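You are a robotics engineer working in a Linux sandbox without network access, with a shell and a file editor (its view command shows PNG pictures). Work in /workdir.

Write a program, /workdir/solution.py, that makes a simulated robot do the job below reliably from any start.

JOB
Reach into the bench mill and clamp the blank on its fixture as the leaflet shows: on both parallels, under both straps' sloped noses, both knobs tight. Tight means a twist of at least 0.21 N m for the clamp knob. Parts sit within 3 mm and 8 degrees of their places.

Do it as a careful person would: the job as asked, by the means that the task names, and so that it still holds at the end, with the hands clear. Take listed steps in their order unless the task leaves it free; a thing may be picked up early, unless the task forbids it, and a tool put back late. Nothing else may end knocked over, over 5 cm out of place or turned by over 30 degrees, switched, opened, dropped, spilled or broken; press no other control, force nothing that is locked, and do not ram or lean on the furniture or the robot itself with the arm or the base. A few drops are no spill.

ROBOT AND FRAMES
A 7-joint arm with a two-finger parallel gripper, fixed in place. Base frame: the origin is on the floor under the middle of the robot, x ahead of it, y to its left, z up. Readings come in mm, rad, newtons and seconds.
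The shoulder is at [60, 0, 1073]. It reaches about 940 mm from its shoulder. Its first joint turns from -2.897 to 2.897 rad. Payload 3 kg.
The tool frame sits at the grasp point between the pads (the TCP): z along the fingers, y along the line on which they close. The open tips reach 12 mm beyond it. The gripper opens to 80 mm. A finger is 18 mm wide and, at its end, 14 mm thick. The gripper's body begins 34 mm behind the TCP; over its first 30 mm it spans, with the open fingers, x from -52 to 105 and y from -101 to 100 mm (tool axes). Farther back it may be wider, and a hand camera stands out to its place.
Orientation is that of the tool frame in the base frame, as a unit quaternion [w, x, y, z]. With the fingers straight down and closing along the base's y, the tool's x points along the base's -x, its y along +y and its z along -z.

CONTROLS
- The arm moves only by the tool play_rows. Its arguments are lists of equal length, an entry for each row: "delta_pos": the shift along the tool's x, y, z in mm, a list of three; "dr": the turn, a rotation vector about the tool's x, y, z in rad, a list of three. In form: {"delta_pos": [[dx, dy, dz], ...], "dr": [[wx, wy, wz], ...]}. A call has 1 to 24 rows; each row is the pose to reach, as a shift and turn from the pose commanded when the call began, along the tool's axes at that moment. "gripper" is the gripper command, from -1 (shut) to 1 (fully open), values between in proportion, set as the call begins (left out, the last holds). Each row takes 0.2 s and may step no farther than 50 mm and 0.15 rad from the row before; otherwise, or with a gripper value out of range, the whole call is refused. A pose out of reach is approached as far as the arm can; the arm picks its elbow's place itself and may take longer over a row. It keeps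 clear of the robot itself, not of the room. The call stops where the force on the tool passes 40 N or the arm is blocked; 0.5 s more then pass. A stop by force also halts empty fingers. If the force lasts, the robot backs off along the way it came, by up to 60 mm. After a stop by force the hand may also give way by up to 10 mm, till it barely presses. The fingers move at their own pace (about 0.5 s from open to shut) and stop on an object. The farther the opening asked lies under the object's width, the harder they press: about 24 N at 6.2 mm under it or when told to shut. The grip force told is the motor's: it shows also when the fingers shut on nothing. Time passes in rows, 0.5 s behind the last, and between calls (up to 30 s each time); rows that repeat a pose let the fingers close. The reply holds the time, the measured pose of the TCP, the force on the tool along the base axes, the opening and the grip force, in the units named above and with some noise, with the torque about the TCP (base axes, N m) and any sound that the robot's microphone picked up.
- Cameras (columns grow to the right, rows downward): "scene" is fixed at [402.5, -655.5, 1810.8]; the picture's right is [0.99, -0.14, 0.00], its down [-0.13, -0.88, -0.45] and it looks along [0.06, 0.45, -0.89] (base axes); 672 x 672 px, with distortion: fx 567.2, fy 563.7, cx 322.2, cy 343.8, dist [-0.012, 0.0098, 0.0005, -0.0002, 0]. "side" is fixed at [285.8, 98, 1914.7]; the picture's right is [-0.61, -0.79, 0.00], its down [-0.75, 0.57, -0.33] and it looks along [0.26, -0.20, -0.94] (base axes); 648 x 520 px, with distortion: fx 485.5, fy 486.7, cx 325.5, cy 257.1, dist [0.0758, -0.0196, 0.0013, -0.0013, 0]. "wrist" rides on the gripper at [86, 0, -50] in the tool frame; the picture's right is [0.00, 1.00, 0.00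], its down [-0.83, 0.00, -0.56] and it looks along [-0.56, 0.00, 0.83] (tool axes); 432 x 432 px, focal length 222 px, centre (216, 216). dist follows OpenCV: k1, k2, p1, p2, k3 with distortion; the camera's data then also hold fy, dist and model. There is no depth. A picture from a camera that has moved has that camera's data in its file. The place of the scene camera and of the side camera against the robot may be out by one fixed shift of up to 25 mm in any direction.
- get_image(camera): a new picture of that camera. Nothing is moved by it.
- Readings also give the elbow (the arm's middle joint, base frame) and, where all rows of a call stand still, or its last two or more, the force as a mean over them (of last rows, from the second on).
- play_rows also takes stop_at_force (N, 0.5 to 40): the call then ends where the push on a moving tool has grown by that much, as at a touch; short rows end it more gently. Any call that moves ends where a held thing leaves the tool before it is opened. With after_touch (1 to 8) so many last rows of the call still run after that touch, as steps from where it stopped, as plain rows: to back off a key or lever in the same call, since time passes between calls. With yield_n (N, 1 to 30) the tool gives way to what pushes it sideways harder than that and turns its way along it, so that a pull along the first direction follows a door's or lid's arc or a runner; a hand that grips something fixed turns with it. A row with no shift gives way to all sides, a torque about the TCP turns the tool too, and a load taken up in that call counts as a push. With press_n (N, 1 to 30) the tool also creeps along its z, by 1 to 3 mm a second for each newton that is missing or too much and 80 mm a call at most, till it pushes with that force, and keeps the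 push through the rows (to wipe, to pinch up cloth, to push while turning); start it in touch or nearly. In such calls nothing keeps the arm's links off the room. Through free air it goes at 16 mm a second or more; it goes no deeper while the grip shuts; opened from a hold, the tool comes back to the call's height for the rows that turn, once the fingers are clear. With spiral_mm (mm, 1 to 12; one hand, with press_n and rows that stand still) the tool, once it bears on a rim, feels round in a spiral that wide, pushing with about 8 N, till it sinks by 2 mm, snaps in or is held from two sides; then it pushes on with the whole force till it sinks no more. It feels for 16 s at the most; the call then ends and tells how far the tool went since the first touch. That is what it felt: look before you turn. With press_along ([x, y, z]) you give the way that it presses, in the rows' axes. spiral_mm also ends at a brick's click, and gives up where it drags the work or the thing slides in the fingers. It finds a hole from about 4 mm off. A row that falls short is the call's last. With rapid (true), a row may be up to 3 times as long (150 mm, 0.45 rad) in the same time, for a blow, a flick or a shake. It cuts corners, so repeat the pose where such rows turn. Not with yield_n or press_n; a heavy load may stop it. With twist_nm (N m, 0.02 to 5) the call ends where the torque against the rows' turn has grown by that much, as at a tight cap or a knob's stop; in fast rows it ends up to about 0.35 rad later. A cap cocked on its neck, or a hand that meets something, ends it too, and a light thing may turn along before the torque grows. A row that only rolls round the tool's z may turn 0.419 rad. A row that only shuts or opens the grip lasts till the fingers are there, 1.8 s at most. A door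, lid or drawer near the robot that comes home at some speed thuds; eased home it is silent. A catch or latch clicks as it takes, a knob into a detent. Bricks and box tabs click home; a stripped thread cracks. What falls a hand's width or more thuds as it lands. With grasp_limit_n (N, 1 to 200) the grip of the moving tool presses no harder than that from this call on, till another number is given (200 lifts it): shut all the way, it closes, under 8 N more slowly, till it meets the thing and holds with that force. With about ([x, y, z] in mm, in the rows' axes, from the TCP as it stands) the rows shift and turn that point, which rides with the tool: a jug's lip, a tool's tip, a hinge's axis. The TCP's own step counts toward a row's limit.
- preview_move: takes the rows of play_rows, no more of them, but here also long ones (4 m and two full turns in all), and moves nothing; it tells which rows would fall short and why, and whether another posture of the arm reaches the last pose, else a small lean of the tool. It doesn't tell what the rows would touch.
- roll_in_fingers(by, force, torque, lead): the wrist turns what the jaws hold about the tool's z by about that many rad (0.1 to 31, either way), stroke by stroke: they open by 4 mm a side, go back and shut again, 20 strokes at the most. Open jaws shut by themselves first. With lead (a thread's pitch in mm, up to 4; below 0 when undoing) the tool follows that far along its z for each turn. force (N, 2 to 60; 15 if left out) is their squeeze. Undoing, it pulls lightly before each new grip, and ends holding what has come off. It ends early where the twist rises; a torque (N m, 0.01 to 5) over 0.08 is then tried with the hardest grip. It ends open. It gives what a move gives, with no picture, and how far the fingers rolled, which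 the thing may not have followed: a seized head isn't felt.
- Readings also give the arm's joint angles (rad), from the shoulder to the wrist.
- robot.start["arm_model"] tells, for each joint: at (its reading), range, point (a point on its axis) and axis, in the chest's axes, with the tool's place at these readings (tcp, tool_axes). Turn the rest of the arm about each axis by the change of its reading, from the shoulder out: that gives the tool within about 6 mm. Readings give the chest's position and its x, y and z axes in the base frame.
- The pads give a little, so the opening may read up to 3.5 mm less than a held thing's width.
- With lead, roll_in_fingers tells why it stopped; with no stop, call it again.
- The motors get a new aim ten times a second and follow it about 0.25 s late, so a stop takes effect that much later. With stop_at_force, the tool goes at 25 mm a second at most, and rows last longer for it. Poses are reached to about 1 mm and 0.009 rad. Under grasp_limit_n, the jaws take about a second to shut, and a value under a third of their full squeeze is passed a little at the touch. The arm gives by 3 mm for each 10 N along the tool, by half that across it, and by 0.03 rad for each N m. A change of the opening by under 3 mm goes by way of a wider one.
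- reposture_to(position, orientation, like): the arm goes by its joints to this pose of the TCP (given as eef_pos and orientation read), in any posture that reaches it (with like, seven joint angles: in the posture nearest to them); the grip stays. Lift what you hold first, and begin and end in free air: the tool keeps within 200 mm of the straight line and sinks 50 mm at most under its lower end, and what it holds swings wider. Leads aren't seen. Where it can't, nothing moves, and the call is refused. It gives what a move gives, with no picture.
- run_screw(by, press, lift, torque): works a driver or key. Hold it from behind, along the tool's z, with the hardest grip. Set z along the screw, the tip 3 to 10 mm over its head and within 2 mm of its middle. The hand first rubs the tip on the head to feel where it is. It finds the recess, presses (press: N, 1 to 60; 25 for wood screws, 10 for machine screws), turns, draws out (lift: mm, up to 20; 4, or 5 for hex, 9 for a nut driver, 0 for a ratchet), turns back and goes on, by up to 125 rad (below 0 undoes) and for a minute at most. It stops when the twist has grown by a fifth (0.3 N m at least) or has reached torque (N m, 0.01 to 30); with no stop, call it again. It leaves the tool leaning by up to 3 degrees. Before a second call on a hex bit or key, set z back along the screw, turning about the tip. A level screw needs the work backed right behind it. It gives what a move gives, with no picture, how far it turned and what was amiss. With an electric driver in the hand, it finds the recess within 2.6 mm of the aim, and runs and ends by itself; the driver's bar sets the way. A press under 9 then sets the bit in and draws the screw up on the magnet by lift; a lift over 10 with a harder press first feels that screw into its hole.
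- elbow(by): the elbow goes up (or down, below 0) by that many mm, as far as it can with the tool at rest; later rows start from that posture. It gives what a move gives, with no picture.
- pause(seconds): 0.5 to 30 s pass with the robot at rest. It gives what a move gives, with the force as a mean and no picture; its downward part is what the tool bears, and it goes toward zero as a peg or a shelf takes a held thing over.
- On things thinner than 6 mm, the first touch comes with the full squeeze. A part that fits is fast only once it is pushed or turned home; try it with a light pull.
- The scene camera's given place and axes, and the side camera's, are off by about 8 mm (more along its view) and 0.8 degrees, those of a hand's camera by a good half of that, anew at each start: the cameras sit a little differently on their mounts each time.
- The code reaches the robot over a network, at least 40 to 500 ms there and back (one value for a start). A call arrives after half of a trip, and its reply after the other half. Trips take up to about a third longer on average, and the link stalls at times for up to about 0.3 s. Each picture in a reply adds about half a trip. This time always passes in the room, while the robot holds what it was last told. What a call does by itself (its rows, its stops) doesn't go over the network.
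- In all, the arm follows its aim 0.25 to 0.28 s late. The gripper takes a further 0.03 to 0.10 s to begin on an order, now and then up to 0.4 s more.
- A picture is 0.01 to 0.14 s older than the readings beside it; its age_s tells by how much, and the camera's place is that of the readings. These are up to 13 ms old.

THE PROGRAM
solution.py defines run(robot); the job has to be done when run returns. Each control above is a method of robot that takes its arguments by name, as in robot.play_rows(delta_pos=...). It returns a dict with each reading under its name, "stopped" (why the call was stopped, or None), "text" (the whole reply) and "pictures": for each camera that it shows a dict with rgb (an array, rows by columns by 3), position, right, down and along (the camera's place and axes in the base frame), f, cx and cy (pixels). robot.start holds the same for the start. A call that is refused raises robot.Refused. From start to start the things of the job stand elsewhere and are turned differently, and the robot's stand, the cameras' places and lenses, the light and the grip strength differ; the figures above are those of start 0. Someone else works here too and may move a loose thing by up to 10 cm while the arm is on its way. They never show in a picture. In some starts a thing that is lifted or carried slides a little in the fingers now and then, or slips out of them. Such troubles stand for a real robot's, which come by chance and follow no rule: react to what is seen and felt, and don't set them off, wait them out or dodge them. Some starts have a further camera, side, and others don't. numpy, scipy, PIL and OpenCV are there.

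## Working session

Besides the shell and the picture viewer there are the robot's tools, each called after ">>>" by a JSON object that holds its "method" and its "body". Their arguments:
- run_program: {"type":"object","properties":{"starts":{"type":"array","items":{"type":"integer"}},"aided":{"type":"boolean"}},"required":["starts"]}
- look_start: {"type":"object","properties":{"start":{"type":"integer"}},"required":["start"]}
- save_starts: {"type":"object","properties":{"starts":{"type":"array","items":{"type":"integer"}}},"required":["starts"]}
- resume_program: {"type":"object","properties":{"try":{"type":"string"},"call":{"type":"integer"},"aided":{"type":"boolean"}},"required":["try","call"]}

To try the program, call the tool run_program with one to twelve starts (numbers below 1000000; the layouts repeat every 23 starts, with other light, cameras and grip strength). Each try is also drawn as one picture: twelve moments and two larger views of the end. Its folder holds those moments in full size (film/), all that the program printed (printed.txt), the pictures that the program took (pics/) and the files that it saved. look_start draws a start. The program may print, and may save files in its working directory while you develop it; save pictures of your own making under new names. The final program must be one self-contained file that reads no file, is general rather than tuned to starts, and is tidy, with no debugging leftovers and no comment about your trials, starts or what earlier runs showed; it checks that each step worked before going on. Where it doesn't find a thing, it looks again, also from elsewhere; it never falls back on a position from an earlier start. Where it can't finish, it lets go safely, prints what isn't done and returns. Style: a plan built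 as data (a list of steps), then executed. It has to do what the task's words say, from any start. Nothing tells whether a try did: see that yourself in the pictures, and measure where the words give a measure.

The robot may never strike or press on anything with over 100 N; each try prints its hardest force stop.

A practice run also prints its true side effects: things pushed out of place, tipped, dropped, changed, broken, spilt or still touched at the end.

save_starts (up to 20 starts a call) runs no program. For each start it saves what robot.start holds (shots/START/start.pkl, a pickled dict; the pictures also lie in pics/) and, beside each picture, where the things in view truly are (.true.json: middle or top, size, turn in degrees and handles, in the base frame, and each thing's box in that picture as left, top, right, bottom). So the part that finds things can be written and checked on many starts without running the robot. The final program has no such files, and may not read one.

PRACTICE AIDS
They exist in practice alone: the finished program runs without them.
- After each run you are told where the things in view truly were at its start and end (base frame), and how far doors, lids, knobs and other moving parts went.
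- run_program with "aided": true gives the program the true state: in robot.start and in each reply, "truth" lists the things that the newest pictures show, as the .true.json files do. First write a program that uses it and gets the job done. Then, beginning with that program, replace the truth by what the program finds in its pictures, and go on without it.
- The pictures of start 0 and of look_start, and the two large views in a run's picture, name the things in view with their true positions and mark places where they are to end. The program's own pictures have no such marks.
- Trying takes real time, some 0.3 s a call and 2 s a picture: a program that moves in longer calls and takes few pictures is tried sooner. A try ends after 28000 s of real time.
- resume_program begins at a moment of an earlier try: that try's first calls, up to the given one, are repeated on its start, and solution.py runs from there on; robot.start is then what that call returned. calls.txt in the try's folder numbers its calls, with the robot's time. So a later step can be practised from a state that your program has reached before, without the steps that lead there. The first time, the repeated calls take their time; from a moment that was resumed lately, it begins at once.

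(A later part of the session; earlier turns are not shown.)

```bash
cd /workdir && wc -l src/*.py && diff -rq src /tmp/src_bak11; cat src/f_plan.py
```

```text
   153 src/a_head.py
   132 src/b_camera.py
   168 src/c_mill.py
   280 src/d_parts.py
   105 src/d_stray.py
   209 src/e_arm.py
   356 src/f_plan.py
   151 src/g_cell.py
   199 src/h_sight.py
   279 src/i_job.py
  2032 total
# ------------------------------------------------------------------------------------------------------- choosing moves

PAD = lattice(np.linspace(-7.5, 7.5, 6), [0], np.linspace(-6.5, 10.5, 7))
SHUT_TIPS = lattice((-9, 9), (-14, 14), [12])
HOVER = 70.0
HAND_MARGIN, ARM_MARGIN = 2.0, 8.0
LETTING_GO = 3.0
WIDE = 55.0
SEATS = {PARALLEL: [pose((x, 0, 5), QUARTER * Z) for x in (POCKET_X, -POCKET_X)],
         BLANK: [pose((0, 0, 28), QUARTER * Z)],
         STRAP: [pose((0, side * STUD_Y, 46), -side * QUARTER * Z) for side in (1, -1)],
         KNOB: [pose((0, side * STUD_Y, 65)) for side in (1, -1)]}
OPEN_BENCH = lattice(range(-160, 81, 40), [side * y for y in range(280, 501, 40) for side in (1, -1)], [BENCH])


@dataclass
class Grasps:
    """Ways to hold a part or press on it: the tool's poses in the part's frame, and what goes with each."""
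    holds: np.ndarray
    widths: np.ndarray
    openings: np.ndarray
    pads: np.ndarray
    costs: np.ndarray

    def __len__(self):
        return len(self.costs)

    def __getitem__(self, which):
        return Grasps(*(column[which] for column in vars(self).values()))

    def by_cost(self):
        return self[np.argsort(self.costs, kind="stable")[:np.isfinite(self.costs).sum()]]


@dataclass
class Move:
    """The next thing to do with a part: "seat" it, or "carry" or "drag" it to a handier place."""
    way: str
    part: Part
    grasp: Grasps
    goal: np.ndarray
    cost: float
    away: Callable
    slack: float = 0.0

    @property
    def tool(self):
        return self.part.frame @ self.grasp.holds


def on_stud(part, seat):
    """Whether a part is a knob that sits on this seat's stud, tight or not."""
    offset = part.centre - seat[:3, 3]
    return part.kind is KNOB and part.upright and np.hypot(*offset[:2]) < 4 and -3 < offset[2] < 12


def length_heading(kind, frames):
    """The heading of a part's length; for a knob on its side, of its axis."""
    level = abs(frames[..., 2:3, 2]) > 0.9 if kind is KNOB else abs(frames[..., 2:3, 0]) < 0.7
    lengthwise = np.where(level, frames[..., :2, 0], frames[..., :2, 2])
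    return np.arctan2(lengthwise[..., 1], lengthwise[..., 0])


def heading_of(tools):
    """The hand's heading, counted so that the last joint's stop lies where the count wraps."""
    return (np.arctan2(-tools[..., 0, 1], tools[..., 1, 1]) + 2.3) % (2 * np.pi)


def grasps_on(part, pitches=np.arange(-9, 7) * 0.125, offsets=(0, 3, 6, 10, 16, 24, 31),
              rises=(-9, -6, -4, -2, 0, 2, 5)):
    """The ways to close the pads on two sides of a part, the plainest first."""
    kind, axes = part.kind, part.frame[:3, :3].T
    across = np.vstack([axes, -axes])
    if kind is KNOB:
        level = unit(np.cross(axes[2], Z + 0.01 * X))
        across = Rotation.from_rotvec(np.outer(np.arange(24) * np.pi / 12, axes[2])).apply(level)
        offsets = [offset for offset in offsets if offset < (7 if part.upright else 11)]
    if kind is STRAP and part.upright:
        across = across[[1, 4]]
    across = across[abs(across[:, 2]) < 0.6]
    ahead = unit(np.cross(across, Z))
    sides = pose(np.tile(part.centre, (len(across), 1)))
    sides[:, :3, :3] = np.stack([ahead, across, np.cross(ahead, across)], 2)
    spans = apply_each(inverse(sides) @ part.frame, kind.corners)
    side, pitch, offset, rise = lattice(range(len(sides)), pitches, np.union1d(offsets, np.negative(offsets)), rises).T
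    side = side.astype(int)
    places = np.c_[offset, 0 * rise, spans[side, :, 2].max(1) + rise]
    holds = inverse(part.frame) @ sides[side] @ hand_pose(places, 0, pitch)
    widths = np.ptp(spans[..., 1], axis=1).round()[side]
    sunk = (widths / 2 - 1.5)[:, None, None] * holds[:, None, :3, 1]
    pads = np.min([(distance(apply_each(holds, PAD) + way * sunk, kind.solids[:1]) < 0).mean(1) for way in (1, -1)], 0)
    costs = 10 * abs(pitch) + 10 * abs(across[side, 2]) + 0.25 * abs(offset)
    costs += 22 * (0.8 - pads).clip(0) + 5.0 * (widths > WIDE)
    usable = np.flatnonzero((widths < 77) & (pads > 0.18))
    usable = usable[gaps(holds[usable], HAND_BODY, kind.solids[:1], 3) > 2]
    both = np.r_[usable, usable[widths[usable] < 70]]
    narrow = np.arange(len(both)) >= len(usable)
    openings = np.minimum(widths[both] + np.where(narrow, 5, 14), 80)
    return Grasps(holds[both], widths[both], openings, pads[both], costs[both] + 2.0 * narrow).by_cost()


def setting_down(kind, grasps):
    """For each grasp the best way to put the part on a level: a cost, the quarter turns that it will
    still lack to be upright, and its pose over the origin, along x, as it is let go."""
    pitch, roll = np.vstack([lattice(np.arange(-18, 13) * 0.0625, [0]), lattice([0], (-0.55, 0.55))]).T
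    tools = hand_pose((0, 0, 0), 0, pitch, roll)[:, None]
    frames = tools @ inverse(grasps.holds)
    upward = frames[..., 2, :3]
    tilt = np.arccos(np.clip(abs(upward[..., 2]) if kind.colour == "steel" else upward[..., 2], -1, 1))
    lacking = np.where(tilt < kind.settles, 0, np.round(tilt / QUARTER))
    lean = np.maximum(abs(tilt - lacking * QUARTER), 0 if kind is KNOB else abs(upward[..., 0]))
    foot = lowest(frames, kind.corners)
    drop = (foot - lowest(tools, hand_points(0)) + 2).clip(0)
    costs = 100 * lacking + 20 * lean + 2 * drop + (3 * abs(pitch) + 30 * abs(roll))[:, None]
    costs[(lean > kind.settles) | (drop > 8)] = np.inf
    best = costs.argmin(0), np.arange(len(grasps))
    frames = frames[best]
    frames[:, :3, 3] = np.outer((drop - foot)[best] + frames[:, 2, 3], Z)
    return costs[best], lacking[best], about(Z, -length_heading(kind, frames)) @ frames


def presses_on(part):
    """The ways to set the shut fingertips on a lying part's top, the plainest first."""
    length = length_heading(part.kind, part.frame)
    spots = apply(about(Z, length), lattice((0, 12, -12, 24, -24, 32, -32), (0, 16, -16), [part.top - part.centre[2]]))
    around = (part.centre + spots - 0.5 * Z)[:, None] + 5 * direction(length + np.arange(4) * QUARTER)
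    backed = distance(apply(inverse(part.frame), around), part.kind.solids[:1]).max(1) < 0
    spots = spots[backed | ~spots[:, :2].any(1)]
    heading, pitch, roll = lattice(np.arange(24) * np.pi / 12, np.arange(-6, 5) * 0.19, (0, 0.2, -0.2, 0.4, -0.4)).T
    tools = hand_pose((0, 0, 0), heading, pitch, roll)
    tips = apply_each(tools, SHUT_TIPS)
    bearing = np.exp(tips[..., 2:].min(1, keepdims=True) - tips[..., 2:])
    touch = (tips * bearing).sum(1) / bearing.sum(1)
    holds = np.concatenate([inverse(part.frame) @ pose(part.centre + spot - touch) @ tools for spot in spots])
    costs = 6 * abs(pitch) + 20 * abs(roll) + 4.0 * (pitch * roll != 0) + 12.0 * (abs(pitch) < 0.3)
    costs = np.add.outer(0.15 * np.linalg.norm(spots[:, :2], axis=1), costs * (3 if part.kind is KNOB else 1)).ravel()
    return Grasps(holds, *np.zeros((3, len(costs))), costs).by_cost()


def backed_off(tools, length=HOVER):
    """The tool's poses drawn back, halfway between straight up and against the fingers' direction."""
    return pose(length * unit(Z - tools[..., :3, 2])) @ tools


def raised(tools, length=HOVER):
    return pose(length * Z) @ tools


def along_wall(tools, length=HOVER):
    """The tool's poses drawn up and toward the mill's front, and a little away from its side."""
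    return pose(length * unit(Z - X + 0.25 * Y * np.sign(tools[..., 1:2, 3]))) @ tools


def way_out(part):
    """How the hand comes to a part and leaves with it: among the fixture's pins, straight up."""
    return raised if (abs(part.centre[:2]) < (50, 100)).all() else backed_off


class Planner:
    """Finds moves, in the mill's frame, that the arm can make without touching anything."""

    def __init__(self, chain, mill):
        self.chain, self.mill = chain, mill
        self.leaflet = ROOM_FOR_LEAFLET

    @property
    def furniture(self):
        return MILL_BODY + FIXTURE_BODY + [BACK_OF_BENCH, self.leaflet]

    def arm_room(self, tools):
        """The gap between the arm and the furniture; less where a joint is near its limit or the wrist twisted."""
        if not len(tools):
            return np.empty(0)
        postures, room = self.chain.solve(self.mill @ tools)
        room = np.minimum(200 * (room - JOINT_ROOM), 20 * (2 - abs(postures[:, 4])).clip(0))
        return np.minimum(arm_gaps(self.chain, self.mill, postures, self.furniture + [BENCH_TOP]), ARM_MARGIN + room)

    def tightness(self, tools, openings, others, away=backed_off, slack=0.0):
        """A cost for coming to and leaving each pose with little room; infinite where it can't be done."""
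        hand, arm = np.full((2, len(tools)), 60.0)
        openings = np.broadcast_to(openings, len(tools))
        for length in (0, HOVER, 25):
            for opening in np.unique(openings):
                some = (openings == opening) & (hand >= HAND_MARGIN) & (arm >= ARM_MARGIN)
                poses, points = away(tools[some], length), hand_points(opening)
                above_bench = lowest(poses, points) - BENCH
                room = gaps(poses, points, self.furniture + others, 6) + slack
                room = np.minimum(room, 3 * (above_bench + slack) - 3.5)
                hand[some] = np.minimum(hand[some], room)
            some = (hand >= HAND_MARGIN) & (arm >= ARM_MARGIN) & (length != 25)
            arm[some] = np.minimum(arm[some], self.arm_room(away(tools[some], length)) + 4 * slack)
        costs = (6 - hand).clip(0) + 0.2 * (25 - arm).clip(0)
        return np.where((hand >= HAND_MARGIN) & (arm >= ARM_MARGIN), costs, np.inf)

    def possible(self, grasps, part, others, enough):
        """The best of the grasps that can be taken on the part where it lies, with their tightness."""
        costs = np.full(len(grasps), np.inf)
        for start in range(0, len(grasps), 200):
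            some = grasps[start:start + 200]
            tightness = self.tightness(part.frame @ some.holds, some.openings, others, way_out(part))
            costs[start:start + 200] = some.costs + tightness
            if (costs < some.costs[-1] + 4).sum() >= enough:
                break
        return replace(grasps, costs=costs).by_cost()[:enough]

    def costs_at(self, frames, grasps, others, away=backed_off, slack=0.0):
        """A table of what each grasp costs with the part at each pose."""
        tools = (frames[:, None] @ grasps.holds).reshape(-1, 4, 4)
        costs = self.tightness(tools, np.tile(grasps.openings, len(frames)), others, away, slack)
        return costs.reshape(len(frames), len(grasps)) + grasps.costs

    def seating(self, part, grasps, seats, others):
        """For each grasp the cost of seating the part with it, and the part's pose in the handiest seat."""
        frames = np.array([seat @ twin for seat in seats for twin in part.kind.twins])
        turns = heading_of(frames[:, None] @ grasps.holds) - heading_of(part.frame @ grasps.holds)
        letting_go = replace(grasps, openings=np.minimum(grasps.widths + 2 * LETTING_GO, 80))
        costs = self.costs_at(frames, letting_go, others, raised) + abs(turns)
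        costs += np.repeat(3.0 * np.arange(len(seats)), len(part.kind.twins))[:, None]
        return costs.min(0), frames[costs.argmin(0)]

    def seat_moves(self, part, seats, others):
        """Take the part where it lies and put it in one of the seats."""
        if not part.upright:
            return []
        pitches, offsets = ([0], [0]) if part.kind is KNOB else (np.arange(-6, 7) * 0.125, (0, 5, 10, 16))
        grasps = grasps_on(part, pitches, offsets)
        grasps = grasps[(grasps.pads > 0.3) & (grasps.widths < WIDE)]
        for enough in (4,) if part.kind is KNOB else (40, 400):
            some = self.possible(grasps, part, others, enough)
            costs, goals = self.seating(part, some, [seat for seat in seats if on_stud(part, seat)] or seats, others)
            if np.isfinite(costs).any() or len(some) < enough:
                break
        return [Move("seat", part, some[index], goals[index], costs[index], way_out(part))
                for index in np.argsort(costs)[:3] if np.isfinite(costs[index])]

    def next_grasps(self, kind, rest, seats):
        """A few grasps that take a part on from a way of lying: to one of the seats, or else toward upright."""
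        part = Part(kind, shifted(rest, -lowest(rest, kind.corners) * Z))
        if part.upright:
            grasps = grasps_on(part, [0] if kind is KNOB else np.arange(-2, 3) * 0.25, [0], [0])
            grasps = grasps[(grasps.widths < WIDE) & (grasps.openings > grasps.widths + 9)][::4 if kind is KNOB else 1]
            further = np.where(np.isfinite(self.seating(part, grasps, seats, [])[0]), 0, 50)
        else:
            grasps = grasps_on(part)
            grasps = grasps[lowest(part.frame @ grasps.holds, hand_points(0)) > 2]
            further = setting_down(kind, grasps)[0]
        grasps = replace(grasps, costs=grasps.costs + further).by_cost()[:6]
        return replace(grasps, costs=grasps.costs - grasps.costs[:1])

    def free(self, kind, frames, others, margin):
        """Whether the part would lie on the bench with this margin all round, at each pose."""
        footprints = apply_each(frames, kind.corners) * (1, 1, 0) + (BENCH - 15) * Z
        on_bench = distance(footprints, [BENCH_TOP]).max(1) < -min(margin, 12)
        return on_bench & (gaps(frames, kind.points, self.furniture + others, margin + 1) >= margin)

    def carry_moves(self, part, seats, others):
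        """Take the part any way it can be taken, and set it down more upright or in a handier place."""
        kind, grasps = part.kind, grasps_on(part)
        grasps = replace(grasps, costs=grasps.costs + setting_down(kind, grasps)[0]).by_cost()
        grasps = self.possible(grasps, part, others, 12)
        if not len(grasps):
            return []
        _, lacking, poses = setting_down(kind, grasps)
        rest = kind.rests[0] if lacking[0] == 0 else kind.rests[-1] if lacking[0] == 2 else kind.rests[1]
        if kind is STRAP and lacking[0] == 1 and poses[0, 2, 1] < 0:
            rest = kind.rests[2]
        following = self.next_grasps(kind, rest, seats)
        spots = OPEN_BENCH[np.argsort(np.linalg.norm(OPEN_BENCH - part.centre, axis=1))]
        for some in np.array_split(spots, 6):
            places = (pose(some)[:, None] @ about(Z, np.arange(12) * np.pi / 6)).reshape(-1, 4, 4)
            places = places[self.free(kind, places @ rest, others, 25)]
            costs = 0.02 * np.linalg.norm(places[:, :3, 3] - part.centre, axis=1)
            costs += 0.04 * (-70 - places[:, 0, 3]).clip(0)
            costs += 2 * self.costs_at(places @ rest, following, others).min(1, initial=np.inf)
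            best = np.argsort(costs)[:min(np.isfinite(costs).sum(), 40)]
            putting = replace(grasps, holds=poses @ grasps.holds)
            table = self.costs_at(places[best], putting, others) + costs[best, None]
            table += abs(heading_of(places[best, None] @ putting.holds) - heading_of(part.frame @ grasps.holds))
            if np.isfinite(table).any():
                goals = places[best[table.argmin(0)]] @ poses
                return [Move("carry", part, grasps[index], goals[index], table[:, index].min(), way_out(part))
                        for index in np.argsort(table.min(0))[:3] if np.isfinite(table[:, index]).any()]
        return []

    def leaning_press(self, part, others, opening):
        """The roomiest way that a random search finds to set one corner of a finger on a part's top."""
        tips, planes = lattice((-9, 9), (-14 - opening / 2, 14 + opening / 2), [12]), part.solid()
        upper = planes[planes[:, 2] > 0.55]

        def spots_of(touches):
            heights = -(touches[:, :2, 3] @ upper[:, :2].T + upper[:, 3]) / upper[:, 2]
            return np.c_[touches[:, :2, 3], heights.min(1)]

        def tools_at(touches):
            corners = tips @ touches[:, :3, :3].transpose(0, 2, 1)
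            bearing = corners[np.arange(len(corners)), corners[..., 2].argmin(1)]
            return pose(spots_of(touches) - touches[:, :3, 3] - bearing) @ touches

        def room(touches):
            tools, under = tools_at(touches), apply(inverse(part.frame), spots_of(touches) - 5 * Z)
            inside, from_end = -distance(under, part.kind.solids[:1]), part.kind.half[0] - abs(under[:, 0])
            found = np.minimum(np.minimum(inside - 0.5, from_end / 6),
                               gaps(tools, hand_points(opening), self.furniture + others + [BENCH_TOP], 4))
            near = found > -3
            found[near] = np.minimum(found[near], self.arm_room(tools[near]) / 4)
            return np.where(near, found, found - 40)

        random = np.random.default_rng(0)
        spots = apply(part.frame, random.uniform(-0.9, 0.9, (30000, 3)) * part.kind.half)
        touches = pose(spots, Rotation.random(len(spots), random).as_rotvec())
        best = evolve(touches[touches[:, 2, 2] < -0.2], room, np.geomspace(5, 0.4, 14), 1500, random)[:1]
        holds = inverse(part.frame) @ tools_at(best)
        return Grasps(holds, np.zeros(1), np.full(1, opening), np.zeros(1), np.zeros(1)), room(best)[0]

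    def far_drag_moves(self, part, seats, others):
        """Draw out a part that lies where no plain pose of the hand gets at it."""
        presses = [self.leaning_press(part, others, opening) for opening in (0, 80)]
        away = raised if part.in_mill else along_wall
        return [move for press, room in sorted(presses, key=lambda press: -press[1]) if room > -1.5
                for move in self.drags(part, press, seats, others, away, max(HAND_MARGIN + 0.3 - room, 0))]

    def drag_moves(self, part, seats, others):
        return self.drags(part, self.possible(presses_on(part), part, others, 30), seats, others, way_out(part))

    def drags(self, part, presses, seats, others, away, slack=0.0):
        """Slide the part along, under the fingertips, to where it can be taken or toward there."""
        heading = length_heading(part.kind, part.frame)
        ways = np.vstack([direction(heading + np.arange(24) * np.pi / 12), -X, Y, -Y])
        margin = min(gaps(part.frame, part.kind.points, self.furniture + others, 8)[0] - 1, 7)
        sideways = np.linalg.norm(np.cross(ways, direction(heading)), axis=1) ** 2
        tipping = sideways * (10 if part.kind is PARALLEL and part.upright and not slack else 0)
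        following, handy = self.next_grasps(part.kind, part.frame, seats), (0, 0 if part.in_mill else 350)
        costs, moves = np.tile(presses.costs, (len(ways), 1)) + tipping[:, None], []
        for length in np.arange(1, 15) * 20.0:
            goals, effort = pose(length * ways) @ part.frame, 40 + 0.06 * length
            going = np.isfinite(costs).any(1) & self.free(part.kind, goals, others, margin)
            going &= self.free(part.kind, pose(-10 * ways) @ goals, others, margin)
            costs[~going] = np.inf
            if not going.any() or (moves and min(move.cost for move in moves) < effort + presses.costs[0]):
                break
            there = self.costs_at(goals[going], presses, others, away, slack) + tipping[going, None]
            costs[going] = np.maximum(costs[going], there)
            going = np.flatnonzero(np.isfinite(costs).any(1))
            after = self.costs_at(goals[going], following, others).min(1, initial=np.inf)
            remote = np.linalg.norm(abs(goals[going, :2, 3] + 110 * X[:2]) - handy, axis=1)
            after += 0.15 * (-130 - goals[going, 0, 3]).clip(0)
            for way, rest in zip(going, np.minimum(after, 30 + 0.3 * remote)):
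                press, cost = presses[costs[way].argmin()], effort + costs[way].min() + rest
                moves.append(Move("drag", part, press, goals[way], cost, away, slack))
        return sorted(moves, key=lambda move: move.cost)[:6]

    def moves(self, wanted, seats, parts):
        """The moves that bring one of the wanted parts nearer to a seat, the most promising first."""
        for find in (self.seat_moves, self.carry_moves, self.drag_moves, self.far_drag_moves):
            found = [find(part, seats, [other.solid() for other in parts if other is not part]) for part in wanted]
            yield from sorted(itertools.chain(*found), key=lambda move: move.cost)
```

```bash
cd /workdir && cat src/h_sight.py
```

```text
# ----------------------------------------------------------------------------------------------- keeping track of parts

ON_BENCH = box((-230, 320), (-700, 700), (BENCH - 10, 0))
SURVEY_OF_BENCH = [[hand_pose((x, side * y, z), side * heading, pitch) for x, y, z, heading, pitch in views]
                   for views in ([(-100, 260, 200, 0, 0), (-130, 250, 160, 0.3, 0.1), (-170, 250, 130, 0.4, 0.2)],
                                 [(-100, 400, 110, 0, 0), (-100, 340, 110, 0.4, 0.1), (-130, 290, 110, 0.7, 0.2)],
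                                 [(-170, 130, 110, QUARTER, -0.2), (-170, 60, 110, 0.8, -0.2)],
                                 [(20, 340, 60, 0, 0.2), (-40, 330, 60, 0.2, 0.3), (-120, 300, 60, 0.3, 0.4)])
                   for side in (1, -1)]
SURVEY_OF_TRAY = [[hand_pose((x, side * y, z), side * heading, pitch) for x, y, z, heading, pitch in views]
                  for views in ([(-120, 110, 150, 0.3, 0), (-120, 70, 150, 0.3, 0), (-130, 50, 180, 0, 0)],
                                [(40, 60, 130, 0.5, 0.3), (20, 40, 150, 0.4, 0.3), (0, 20, 170, 0.2, 0.3)])
                  for side in (1, -1)]
INSIDE_MILL = (-140, -194, -48), (220, 195, 90)
ABOVE_BENCH = (-220, -600, BENCH + 3), (260, 600, BENCH + 55)
CLEARLY_SEEN, SOMETHING_THERE = 0.52, 0.3
EDGE_STAGES = [(5, False), (3, False), *FINE_STAGES]


def lies_in(part, seat):
    """Whether the ends of a part's axes are where the seat has them."""
    ends = np.diag(part.kind.half)[[2] if part.kind is KNOB else [0, 2]]
    ends = np.vstack([ends, -ends])
    return np.linalg.norm(apply(part.twin_nearest(seat), ends) - apply(seat, ends), axis=1).max() < 3.4


class Sight(Cell):
    """Knows where the parts are."""

    def taken(self, kind, place):
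        return any(part.kind is kind and apart(part.frame, place)[0] < 8 for part in self.seated)

    def free_seats(self, kind):
        return [seat for seat in SEATS[kind] if not self.taken(kind, seat)]

    def lying(self, kind):
        return [part for part in self.loose if part.kind is kind]

    def missing(self, kind):
        return len(self.free_seats(kind)) > len(self.lying(kind))

    def in_view(self, picture, part):
        """The share of a part that the picture would show."""
        points = apply(part.frame, part.kind.points)
        seen = picture.holds(picture.project(apply(self.mill, points)))
        seen &= ~picture.behind_fingers(apply(self.mill, points))
        return np.mean(seen & ~hidden(apply(inverse(self.mill), picture.eye()), points, MILL_BODY + [self.leaflet]))

    def observe(self, picture):
        """Bring the list of parts on the bench up to date with a picture."""
        found = find_parts(picture, self.mill, MILL_BODY + [BACK_OF_BENCH, self.leaflet], ON_BENCH)
        found = [part for part in found if self.in_view(picture, part) > 0.6
                 and not any(old.pinned and part.near(old) for old in self.loose)]
        for old in self.loose:
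            if not old.pinned and self.in_view(picture, old) > 0.6:
                start = self.mill @ old.frame
                frame, share = fit_part([picture], old.kind, start, pose(start[:3, 3]), ON_A_LEVEL, EDGE_STAGES)
                if share > max([0.5] + [part.share + 0.15 for part in found if part.near(old)]):
                    found = [part for part in found if not part.near(old)]
                    found.append(Part(old.kind, inverse(self.mill) @ frame, share))
        kept = [old for old in self.loose if old.pinned or self.in_view(picture, old) < 0.95]
        for part in sorted(found, key=lambda part: part.share):
            part.range = np.linalg.norm(apply(self.mill, part.centre) - picture.eye())
            part.range /= self.in_view(picture, part) ** 2
            better = [old for old in self.loose if part.near(old) and old.range < 0.6 * part.range
                      and np.linalg.norm(old.centre - part.centre) < 5]
            kept = (better or [part])[:1] + [old for old in kept if not part.near(old)]
        kept.sort(key=lambda part: not part.pinned)
        self.loose = [part for kind in KINDS
                      for part in [part for part in kept if part.kind is kind][:len(self.free_seats(kind))]]

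    def look_from(self, views):
        """A picture from the first of these views that the arm can get to."""
        for goal in self.reachable(self.mill @ views)[:6]:
            if self.route(goal):
                with contextlib.suppress(Trouble):
                    self.travel(goal)
                return self.arm.look()
        return None

    def close_look(self, part, taken):
        """A near picture of a part, from a side that the pictures taken show least."""
        heading, pitch, back, aside = lattice(np.arange(12) * np.pi / 6, (-0.6, -0.3, 0, 0.3), (70, 100, 140, 260),
                                              (0, 50, -50)).T
        tools = hand_pose(part.centre, heading, pitch) @ pose(np.c_[0 * back, aside, -back])
        eyes = (tools @ CAMERA_IN_TOOL)[:, :3, 3]
        sights = unit(eyes - part.centre)
        costs = 0.003 * back + 0.001 * abs(aside) + 0.08 * abs(heading_of(tools) - heading_of(self.hand))
        earlier = [unit(apply(inverse(self.mill), picture.eye()) - part.centre) for picture in taken]
        sameness = np.max([0 * back, *(sights @ sight for sight in earlier)], 0)
        costs += sameness.clip(0.4) + (sameness > 0.98)
        corners = part.centre + 0.7 * (apply(part.frame, part.kind.points[::8]) - part.centre)
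        costs += 2 * np.any([behind(eyes, corners, planes) for planes in self.furniture + self.others(part)], 0).mean(1)
        return self.look_from(tools[np.argsort(costs)])

    def survey(self):
        """Picture the empty mill; find the leaflet's stand, and the parts in front of the mill and on both sides."""
        self.first_views += filter(None, map(self.look_from, SURVEY_OF_TRAY))
        self.observe(self.first_views[0])
        for views in SURVEY_OF_BENCH[1::-1]:
            picture = self.look_from(views)
            if picture is not None and views is SURVEY_OF_BENCH[0]:
                self.leaflet = find_leaflet(picture, self.mill, self.leaflet)
            if picture is not None:
                self.observe(picture)

    def close_looks(self, part, pictures, count):
        """These near pictures of a part that is not in the lists, with more added up to the count."""
        self.loose.append(part)
        for _ in range(count - len(pictures)):
            pictures = pictures + list(filter(None, [self.close_look(part, pictures)]))
        self.loose.remove(part)
        return pictures

    def inspect(self, part, near, far=(), may_be_seated=True):
        """Look at a part from near, from two sides. Note it as seated, as lying where it is seen, or not at all."""
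        near = self.close_looks(part, near, 2)
        if not near:
            return
        found = pin_down([*near, *far], self.mill, part, (2, 5), 300)
        if far and found.share <= CLEARLY_SEEN:
            found = pin_down([*near, *far], self.mill, part, (12,), 1000)
        seats = [seat for seat in self.free_seats(part.kind) if may_be_seated and lies_in(found, seat)]
        if found.share > CLEARLY_SEEN and not self.taken(part.kind, found.frame):
            (self.seated if seats else self.loose).append(found)

    def locate(self, kind, clues, region, solids):
        """Find a part that lies any way at all from clues: pictures, each with its evidence of such a part."""
        for picture, evidence in clues:
            for part in self.loose + self.seated:
                if part.kind.colour == kind.colour or kind.colour == "steel":
                    corners = apply(self.mill @ part.frame, 1.15 * part.kind.corners)
                    outline = filled(picture.project(corners), evidence.shape)
                    evidence[(cv2.dilate(outline, np.ones((9, 9))) > 0) & (evidence > 0)] = 0
        part, pictures = find_fallen(clues, self.mill, kind, region, solids)
        if part is not None and distance(part.centre, [box(*zip(*region))]) < 15:
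            self.inspect(part, [], pictures[:2], kind is not KNOB)

    def search_mill(self, kind):
        """Take the first pictures of the mill again, and look for a part where they have changed."""
        clues = []
        for before in self.first_views:
            picture = self.look_from((inverse(self.mill) @ before.tool)[None])
            if picture is not None:
                evidence = picture.likeness[kind.colour]
                if kind.colour == "steel":
                    evidence = changes(picture, before, self.mill[2, 3] - 20)
                clues.append((picture, 2 * evidence - 1))
        self.locate(kind, clues, INSIDE_MILL, MILL_BODY[:2] + MILL_BODY[4:6] + FIXTURE_BODY[:2])

    def locate_on_bench(self, kind, pictures, region):
        solids = MILL_BODY + [BACK_OF_BENCH, self.leaflet]
        clues = [(picture, colour_evidence(picture, self.mill, kind.colour, solids, ON_BENCH)) for picture in pictures]
        self.locate(kind, clues, region, solids + [BENCH_TOP])

    def search_bench(self, kind):
        """Look at the bench from one place after another, the nearest first."""
        pictures = []
        places = sorted(SURVEY_OF_BENCH, key=lambda views: apart(views[0], self.hand)[0])
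        for picture in filter(None, map(self.look_from, places)):
            self.observe(picture)
            if not self.missing(kind):
                return
            pictures.append(picture)
        self.locate_on_bench(kind, pictures, ABOVE_BENCH)

    def search(self, kind):
        """Look for the missing parts of a kind, first where the hand is."""
        x, y, _ = self.hand[:3, 3]
        self.arm.grip(80)
        for place in (self.search_mill, self.search_bench)[::1 if x > -160 and abs(y) < 215 else -1]:
            if self.missing(kind):
                place(kind)

    def look_again(self, part):
        """See what has become of a part that may have moved."""
        if part.pinned or part.in_mill:
            self.loose.remove(part)
        if not part.in_mill:
            self.observe(self.arm.look())

    def find_again(self, part):
        """The part as a new picture shows it, in the turn nearest to the known one; None if it lies otherwise."""
        if part.pinned:
            return part
        picture = self.arm.look()
        self.observe(picture)
        for again in self.lying(part.kind):
            frame = again.twin_nearest(part.frame)
            gap, angle = apart(frame, part.frame)
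            if gap < 12 and angle < 0.25:
                again.frame = frame
                return again
        support = edge_support(picture, part.kind, (self.mill @ part.frame)[None], 4)[0]
        if self.missing(part.kind) and support > SOMETHING_THERE:
            self.locate_on_bench(part.kind, self.close_looks(part, [picture], 3), (part.centre - 40, part.centre + 40))
        return None
```

```bash
cd /workdir && cat src/i_job.py
```

```text
# --------------------------------------------------------------------------------------------------- handling the parts

ENGAGEMENT = {PARALLEL: (40, 7), BLANK: (25, 10), STRAP: (32, 20), KNOB: (18, 6)}
SEATED = 2.5
WELL_IN = -80.0
MOVES_PER_SEAT = 25
DRAG_FORCE = 8.0
THREAD_PITCH = 1.25
TIGHT_TWIST, SNUG_TWIST, FIRM_TWIST = 0.24, 0.3, 0.38
STROKE_FROM, STROKE_TO, MOST_STROKES = -2.2, 0.8, 20


class Job(Sight):
    """Takes the parts from the bench to their seats."""

    def __init__(self, robot):
        super().__init__(robot)
        self.held, self.tried, self.taken_places = np.eye(4), [], []

    def go(self, tool, pace=25.0):
        if not self.arm.line(self.mill @ tool, pace):
            raise Trouble(f"the arm was stopped ({self.arm.reply['stopped']})")

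    def next_move(self, kind):
        """The best move that the arm can get to and that has not come to nothing twice."""
        for move in self.moves(self.lying(kind), self.free_seats(kind), self.loose + self.seated + self.taken_places):
            repeats = sum(np.all(np.less(apart(move.tool, tool), (4, 0.1))) for tool in self.tried)
            if repeats < 2 and self.route(self.mill @ move.away(move.tool), opening=move.grasp.openings):
                self.tried.append(move.tool)
                return move
        return None

    def approach(self, move):
        """Hover over the part and look at it. Tells whether the move still fits."""
        self.arm.grip(move.grasp.openings)
        self.travel(self.mill @ move.away(move.tool))
        part = self.find_again(move.part)
        if part is None:
            return False
        if move.way == "drag":
            move.goal = shifted(part.frame, move.goal[:3, 3] - move.part.centre)
        move.part = part
        costs = self.tightness(move.tool[None], move.grasp.openings, self.others(part), move.away, move.slack + 1)
        return np.isfinite(costs[0])

    def hold(self, kind, held):
        """Note the held part's pose in the tool's frame."""
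        self.held, self.load = held, apply(held, kind.points)

    def take(self, move):
        """Close the fingers on the part. Tells whether they hold it."""
        arm, part, grasp = self.arm, move.part, move.grasp
        self.go(move.away(move.tool, 35))
        if arm.feel(self.mill @ move.tool, 4):
            self.go(raised(self.hand, 1))
        if apart(self.hand, move.tool)[0] < 4.5:
            held = inverse(self.hand) @ part.frame
            held[1, 3] = inverse(grasp.holds)[1, 3]
            arm.grip(0)
            if abs(arm.opening - grasp.widths + 1) < 3.5:
                self.loose.remove(part)
                self.hold(part.kind, held)
                arm.held_width = arm.opening
                return True
            arm.grip(grasp.openings)
        self.tried.append(move.tool)
        self.go(move.away(move.tool))
        self.look_again(part)
        return False

    def clear_way(self, tool):
        way = self.arm.tool @ shares_of(inverse(self.hand) @ tool, np.linspace(0.2, 1, 5))
        return len(self.reachable(way, 5)) == len(way)

    def lift(self, move):
        """Lift the held part clear, and in from the bench's edge where there is room for that."""
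        self.go(move.away(self.hand, 30), 12)
        above = move.away(self.hand, HOVER - 30)
        shifts = max(WELL_IN - above[0, 3], 0) * np.array([X, X + 0.5 * np.sign(above[1, 3]) * Y, 0.6 * X])
        self.go(next(filter(self.clear_way, pose(shifts) @ above), above), 12)

    def bring(self, kind, goal, height):
        """Carry the held part to a height above its goal, and see there how it sits in the fingers."""
        self.travel(self.mill @ raised(goal @ inverse(self.held), height))
        self.hold(kind, fit_held(self.arm.look(), kind, self.held))

    def height_over(self, goal):
        return (self.hand @ self.held - goal)[2, 3]

    def lower(self, goal, approach, engagement, beyond):
        """Lower the held part toward its goal, up to a touch."""
        arm, tool = self.arm, goal @ inverse(self.held)
        self.go(raised(tool, approach), 15)
        if not arm.feel(self.mill @ raised(tool, engagement + 5), 5):
            arm.feel(self.mill @ raised(tool, -beyond), 1.5)

    def let_go(self, opening):
        self.load = np.empty((0, 3))
        self.arm.grip(min(opening, 80))

    def put_down(self, move, goal):
        part = Part(move.part.kind, goal)
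        self.bring(part.kind, goal, 45)
        self.lower(goal, 18, 0, 16)
        if goal is move.goal and self.height_over(goal) > 9:
            self.taken_places.append(part)
            self.go(raised(self.hand, 30), 12)
            raise Trouble("something lies where it was to go")
        self.let_go(move.grasp.openings)
        self.loose.append(part)
        self.go(way_out(part)(self.hand))
        self.look_again(part)

    def carry(self, move):
        if self.take(move):
            self.lift(move)
            self.put_down(move, move.goal)

    def drag(self, move):
        arm, part, tool = self.arm, move.part, move.tool
        self.go(move.away(tool, 30))
        above, within = (self.mill @ raised(tool, height) for height in (6, part.centre[2] - part.top))
        if arm.feel(above, 3) or arm.feel(within, 1.5, 2):
            arm.press([arm.aim] * 4, DRAG_FORCE)
            shift = self.mill[:3, :3] @ (move.goal[:3, 3] - part.centre)
            count = int(np.linalg.norm(shift) / 6) + 2
            start = self.hand
            for rows in np.array_split(np.arange(count), count // 12 + 1):
                path = [shifted(arm.aim, shift * step / count) for step in np.r_[0, 0, rows - rows[0] + 1, len(rows)]]
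                if arm.press(path, DRAG_FORCE)["stopped"] or (start - self.hand)[2, 3] > 13:
                    break
            part.frame, part.range = shifted(part.frame, (self.hand - start)[:3, 3] * (1, 1, 0)), np.inf
        self.go(raised(self.hand, 8))
        self.go(move.away(self.hand, HOVER - 8))
        self.look_again(part)

    def insert(self, kind, seat):
        """Lower the held part into its seat, feeling for the way in."""
        approach, engagement = ENGAGEMENT[kind]
        for _ in range(3):
            self.bring(kind, seat, approach + 8)
            self.lower(seat, approach, engagement, 4)
            if kind is not KNOB and self.height_over(seat) > SEATED:
                self.arm.press([self.arm.aim] * 3, 10, spiral_mm=3)
            if self.height_over(seat) < (engagement + 5 if kind is KNOB else SEATED):
                return
            self.go(raised(self.hand, approach + 8 - self.height_over(seat)), 12)
        raise Trouble(f"the {kind.name} does not go in")

    def wound_back(self, tool):
        """The tool's pose, rolled to where the last joint has room for a stroke."""
        return tool @ about(Z, STROKE_FROM - self.chain.solve(self.mill @ tool)[0][0, 6])

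    def start_thread(self, seat):
        """Set the held knob on its stud and turn it without letting go, until it withstands a light pull."""
        arm, stud = self.arm, self.mill @ seat
        for _ in range(4):
            self.insert(KNOB, seat)
            turns = about(Z, np.linspace(0, max(arm.joints[6] - STROKE_TO, -3.2), 24))
            arm.press(stud @ turns @ inverse(stud) @ arm.aim, 4)
            if arm.feel(raised(arm.aim, 20), 1.5, 9):
                return
        raise Trouble("the thread does not catch")

    def run_down(self, seat):
        """Run the knob down its stud, stroke by stroke, until its twist rises."""
        arm, rolled = self.arm, 0.0
        start = self.wound_back(shifted(self.hand, (seat - self.hand)[:3, 3] * (1, 1, 0)))
        self.let_go(arm.opening + 16)
        for _ in range(MOST_STROKES):
            arm.roll(STROKE_FROM - arm.joints[6])
            self.go(raised(start, -THREAD_PITCH * rolled / (2 * np.pi)))
            stroke = STROKE_TO - arm.joints[6]
            reply = arm.note(arm.robot.roll_in_fingers(by=stroke, force=20, torque=SNUG_TWIST, lead=THREAD_PITCH))
            arm.aim, rolled = arm.tool, rolled + stroke
            if reply["stopped"]:
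                return

    def pull_up(self):
        """Turn the knob on in small steps with the hardest grip. Gives the greatest twist that it bore."""
        arm, twists, borne = self.arm, [], 0.0
        arm.grip(0)
        while borne < FIRM_TWIST and len(twists) < 28 and arm.opening > 25 and not arm.reply["stopped"]:
            twists.append(arm.rows(arm.aim @ about(Z, [0.03, 0.06]))["ft_torque"][2])
            borne = max(borne, sum(twists[-4:]) / 4)
        return borne

    def fasten(self, move):
        """Screw the held knob down on its stud. Tells whether it is tight."""
        if not on_stud(move.part, move.goal):
            self.lift(move)
            wound_back = self.wound_back(move.goal @ inverse(self.held)) @ self.held
            self.start_thread(Part(KNOB, move.goal).twin_nearest(wound_back))
        self.run_down(move.goal)
        twist = self.pull_up()
        print(f"a knob bears a twist of {twist:.2f} N m")
        self.let_go(move.grasp.openings)
        return twist > TIGHT_TWIST

    def seat(self, move):
        """Take the part to its seat, and look whether it is there."""
        part, fast = Part(move.part.kind, move.goal), True
        if not self.take(move):
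            return
        if part.kind is KNOB:
            fast = self.fasten(move)
        else:
            self.lift(move)
            self.insert(part.kind, part.frame)
            self.let_go(move.grasp.widths + 2 * LETTING_GO)
        self.go(raised(self.hand))
        self.inspect(part, [self.arm.look()], may_be_seated=fast)

    def attempt(self, move):
        """Make a move; where it is stopped with the part in the fingers, put that back."""
        try:
            if self.approach(move):
                getattr(self, move.way)(move)
        except Trouble as trouble:
            print(f"a move with a {move.part.kind.name} was given up: {trouble}")
            if len(self.load):
                self.put_down(move, move.part.frame)

    def install(self, kind):
        """Put the parts of a kind in their seats."""
        second_looks = 2
        for _ in range(MOVES_PER_SEAT * len(SEATS[kind])):
            if self.missing(kind):
                self.search(kind)
            if not self.free_seats(kind):
                return
            move = self.next_move(kind)
            if move is None and not second_looks:
                raise Trouble(f"a {kind.name} cannot be {'reached' if self.lying(kind) else 'found'}")
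            if move is None:
                self.loose, second_looks = [part for part in self.loose if part.kind is not kind], second_looks - 1
                continue
            try:
                self.attempt(move)
            except Lost:
                print(f"a {kind.name} slipped out of the fingers")
                self.let_go(move.grasp.openings)
                self.arm.line(self.mill @ raised(self.hand, np.clip(20 - self.hand[2, 3], 0, 20)))
                self.observe(self.arm.look())
        if self.free_seats(kind):
            raise Trouble(f"a {kind.name} could not be seated")

    def withdraw(self):
        """Set down what the fingers may still hold, and take the hand away from the fixture."""
        arm = self.arm
        if len(self.load):
            arm.held_width = 0.0
            arm.feel(shifted(arm.aim, (BENCH - self.hand[2, 3]) * Z), 5)
            self.let_go(arm.opening + 2 * LETTING_GO)
            arm.line(raised(arm.aim, 50))
        if self.first_views:
            self.travel(self.first_views[0].tool)


PLAN = [("the fixture found", Job.find_fixture),
        ("the parts looked for", Job.survey),
        ("both parallels in their pockets", Job.install, PARALLEL),
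        ("the blank on the parallels", Job.install, BLANK),
        ("both straps on their studs, noses on the blank", Job.install, STRAP),
        ("both knobs tight", Job.install, KNOB),
        ("the hand clear", Job.withdraw)]


def run(robot):
    job = Job(robot)
    for index, (name, action, *arguments) in enumerate(PLAN):
        try:
            action(job, *arguments)
        except (Trouble, robot.Refused) as trouble:
            with contextlib.suppress(Trouble, robot.Refused):
                job.withdraw()
            print(f"stopped: {trouble}; not done: {'; '.join(step[0] for step in PLAN[index:-1])}")
            return
        print(f"done: {name}")
```

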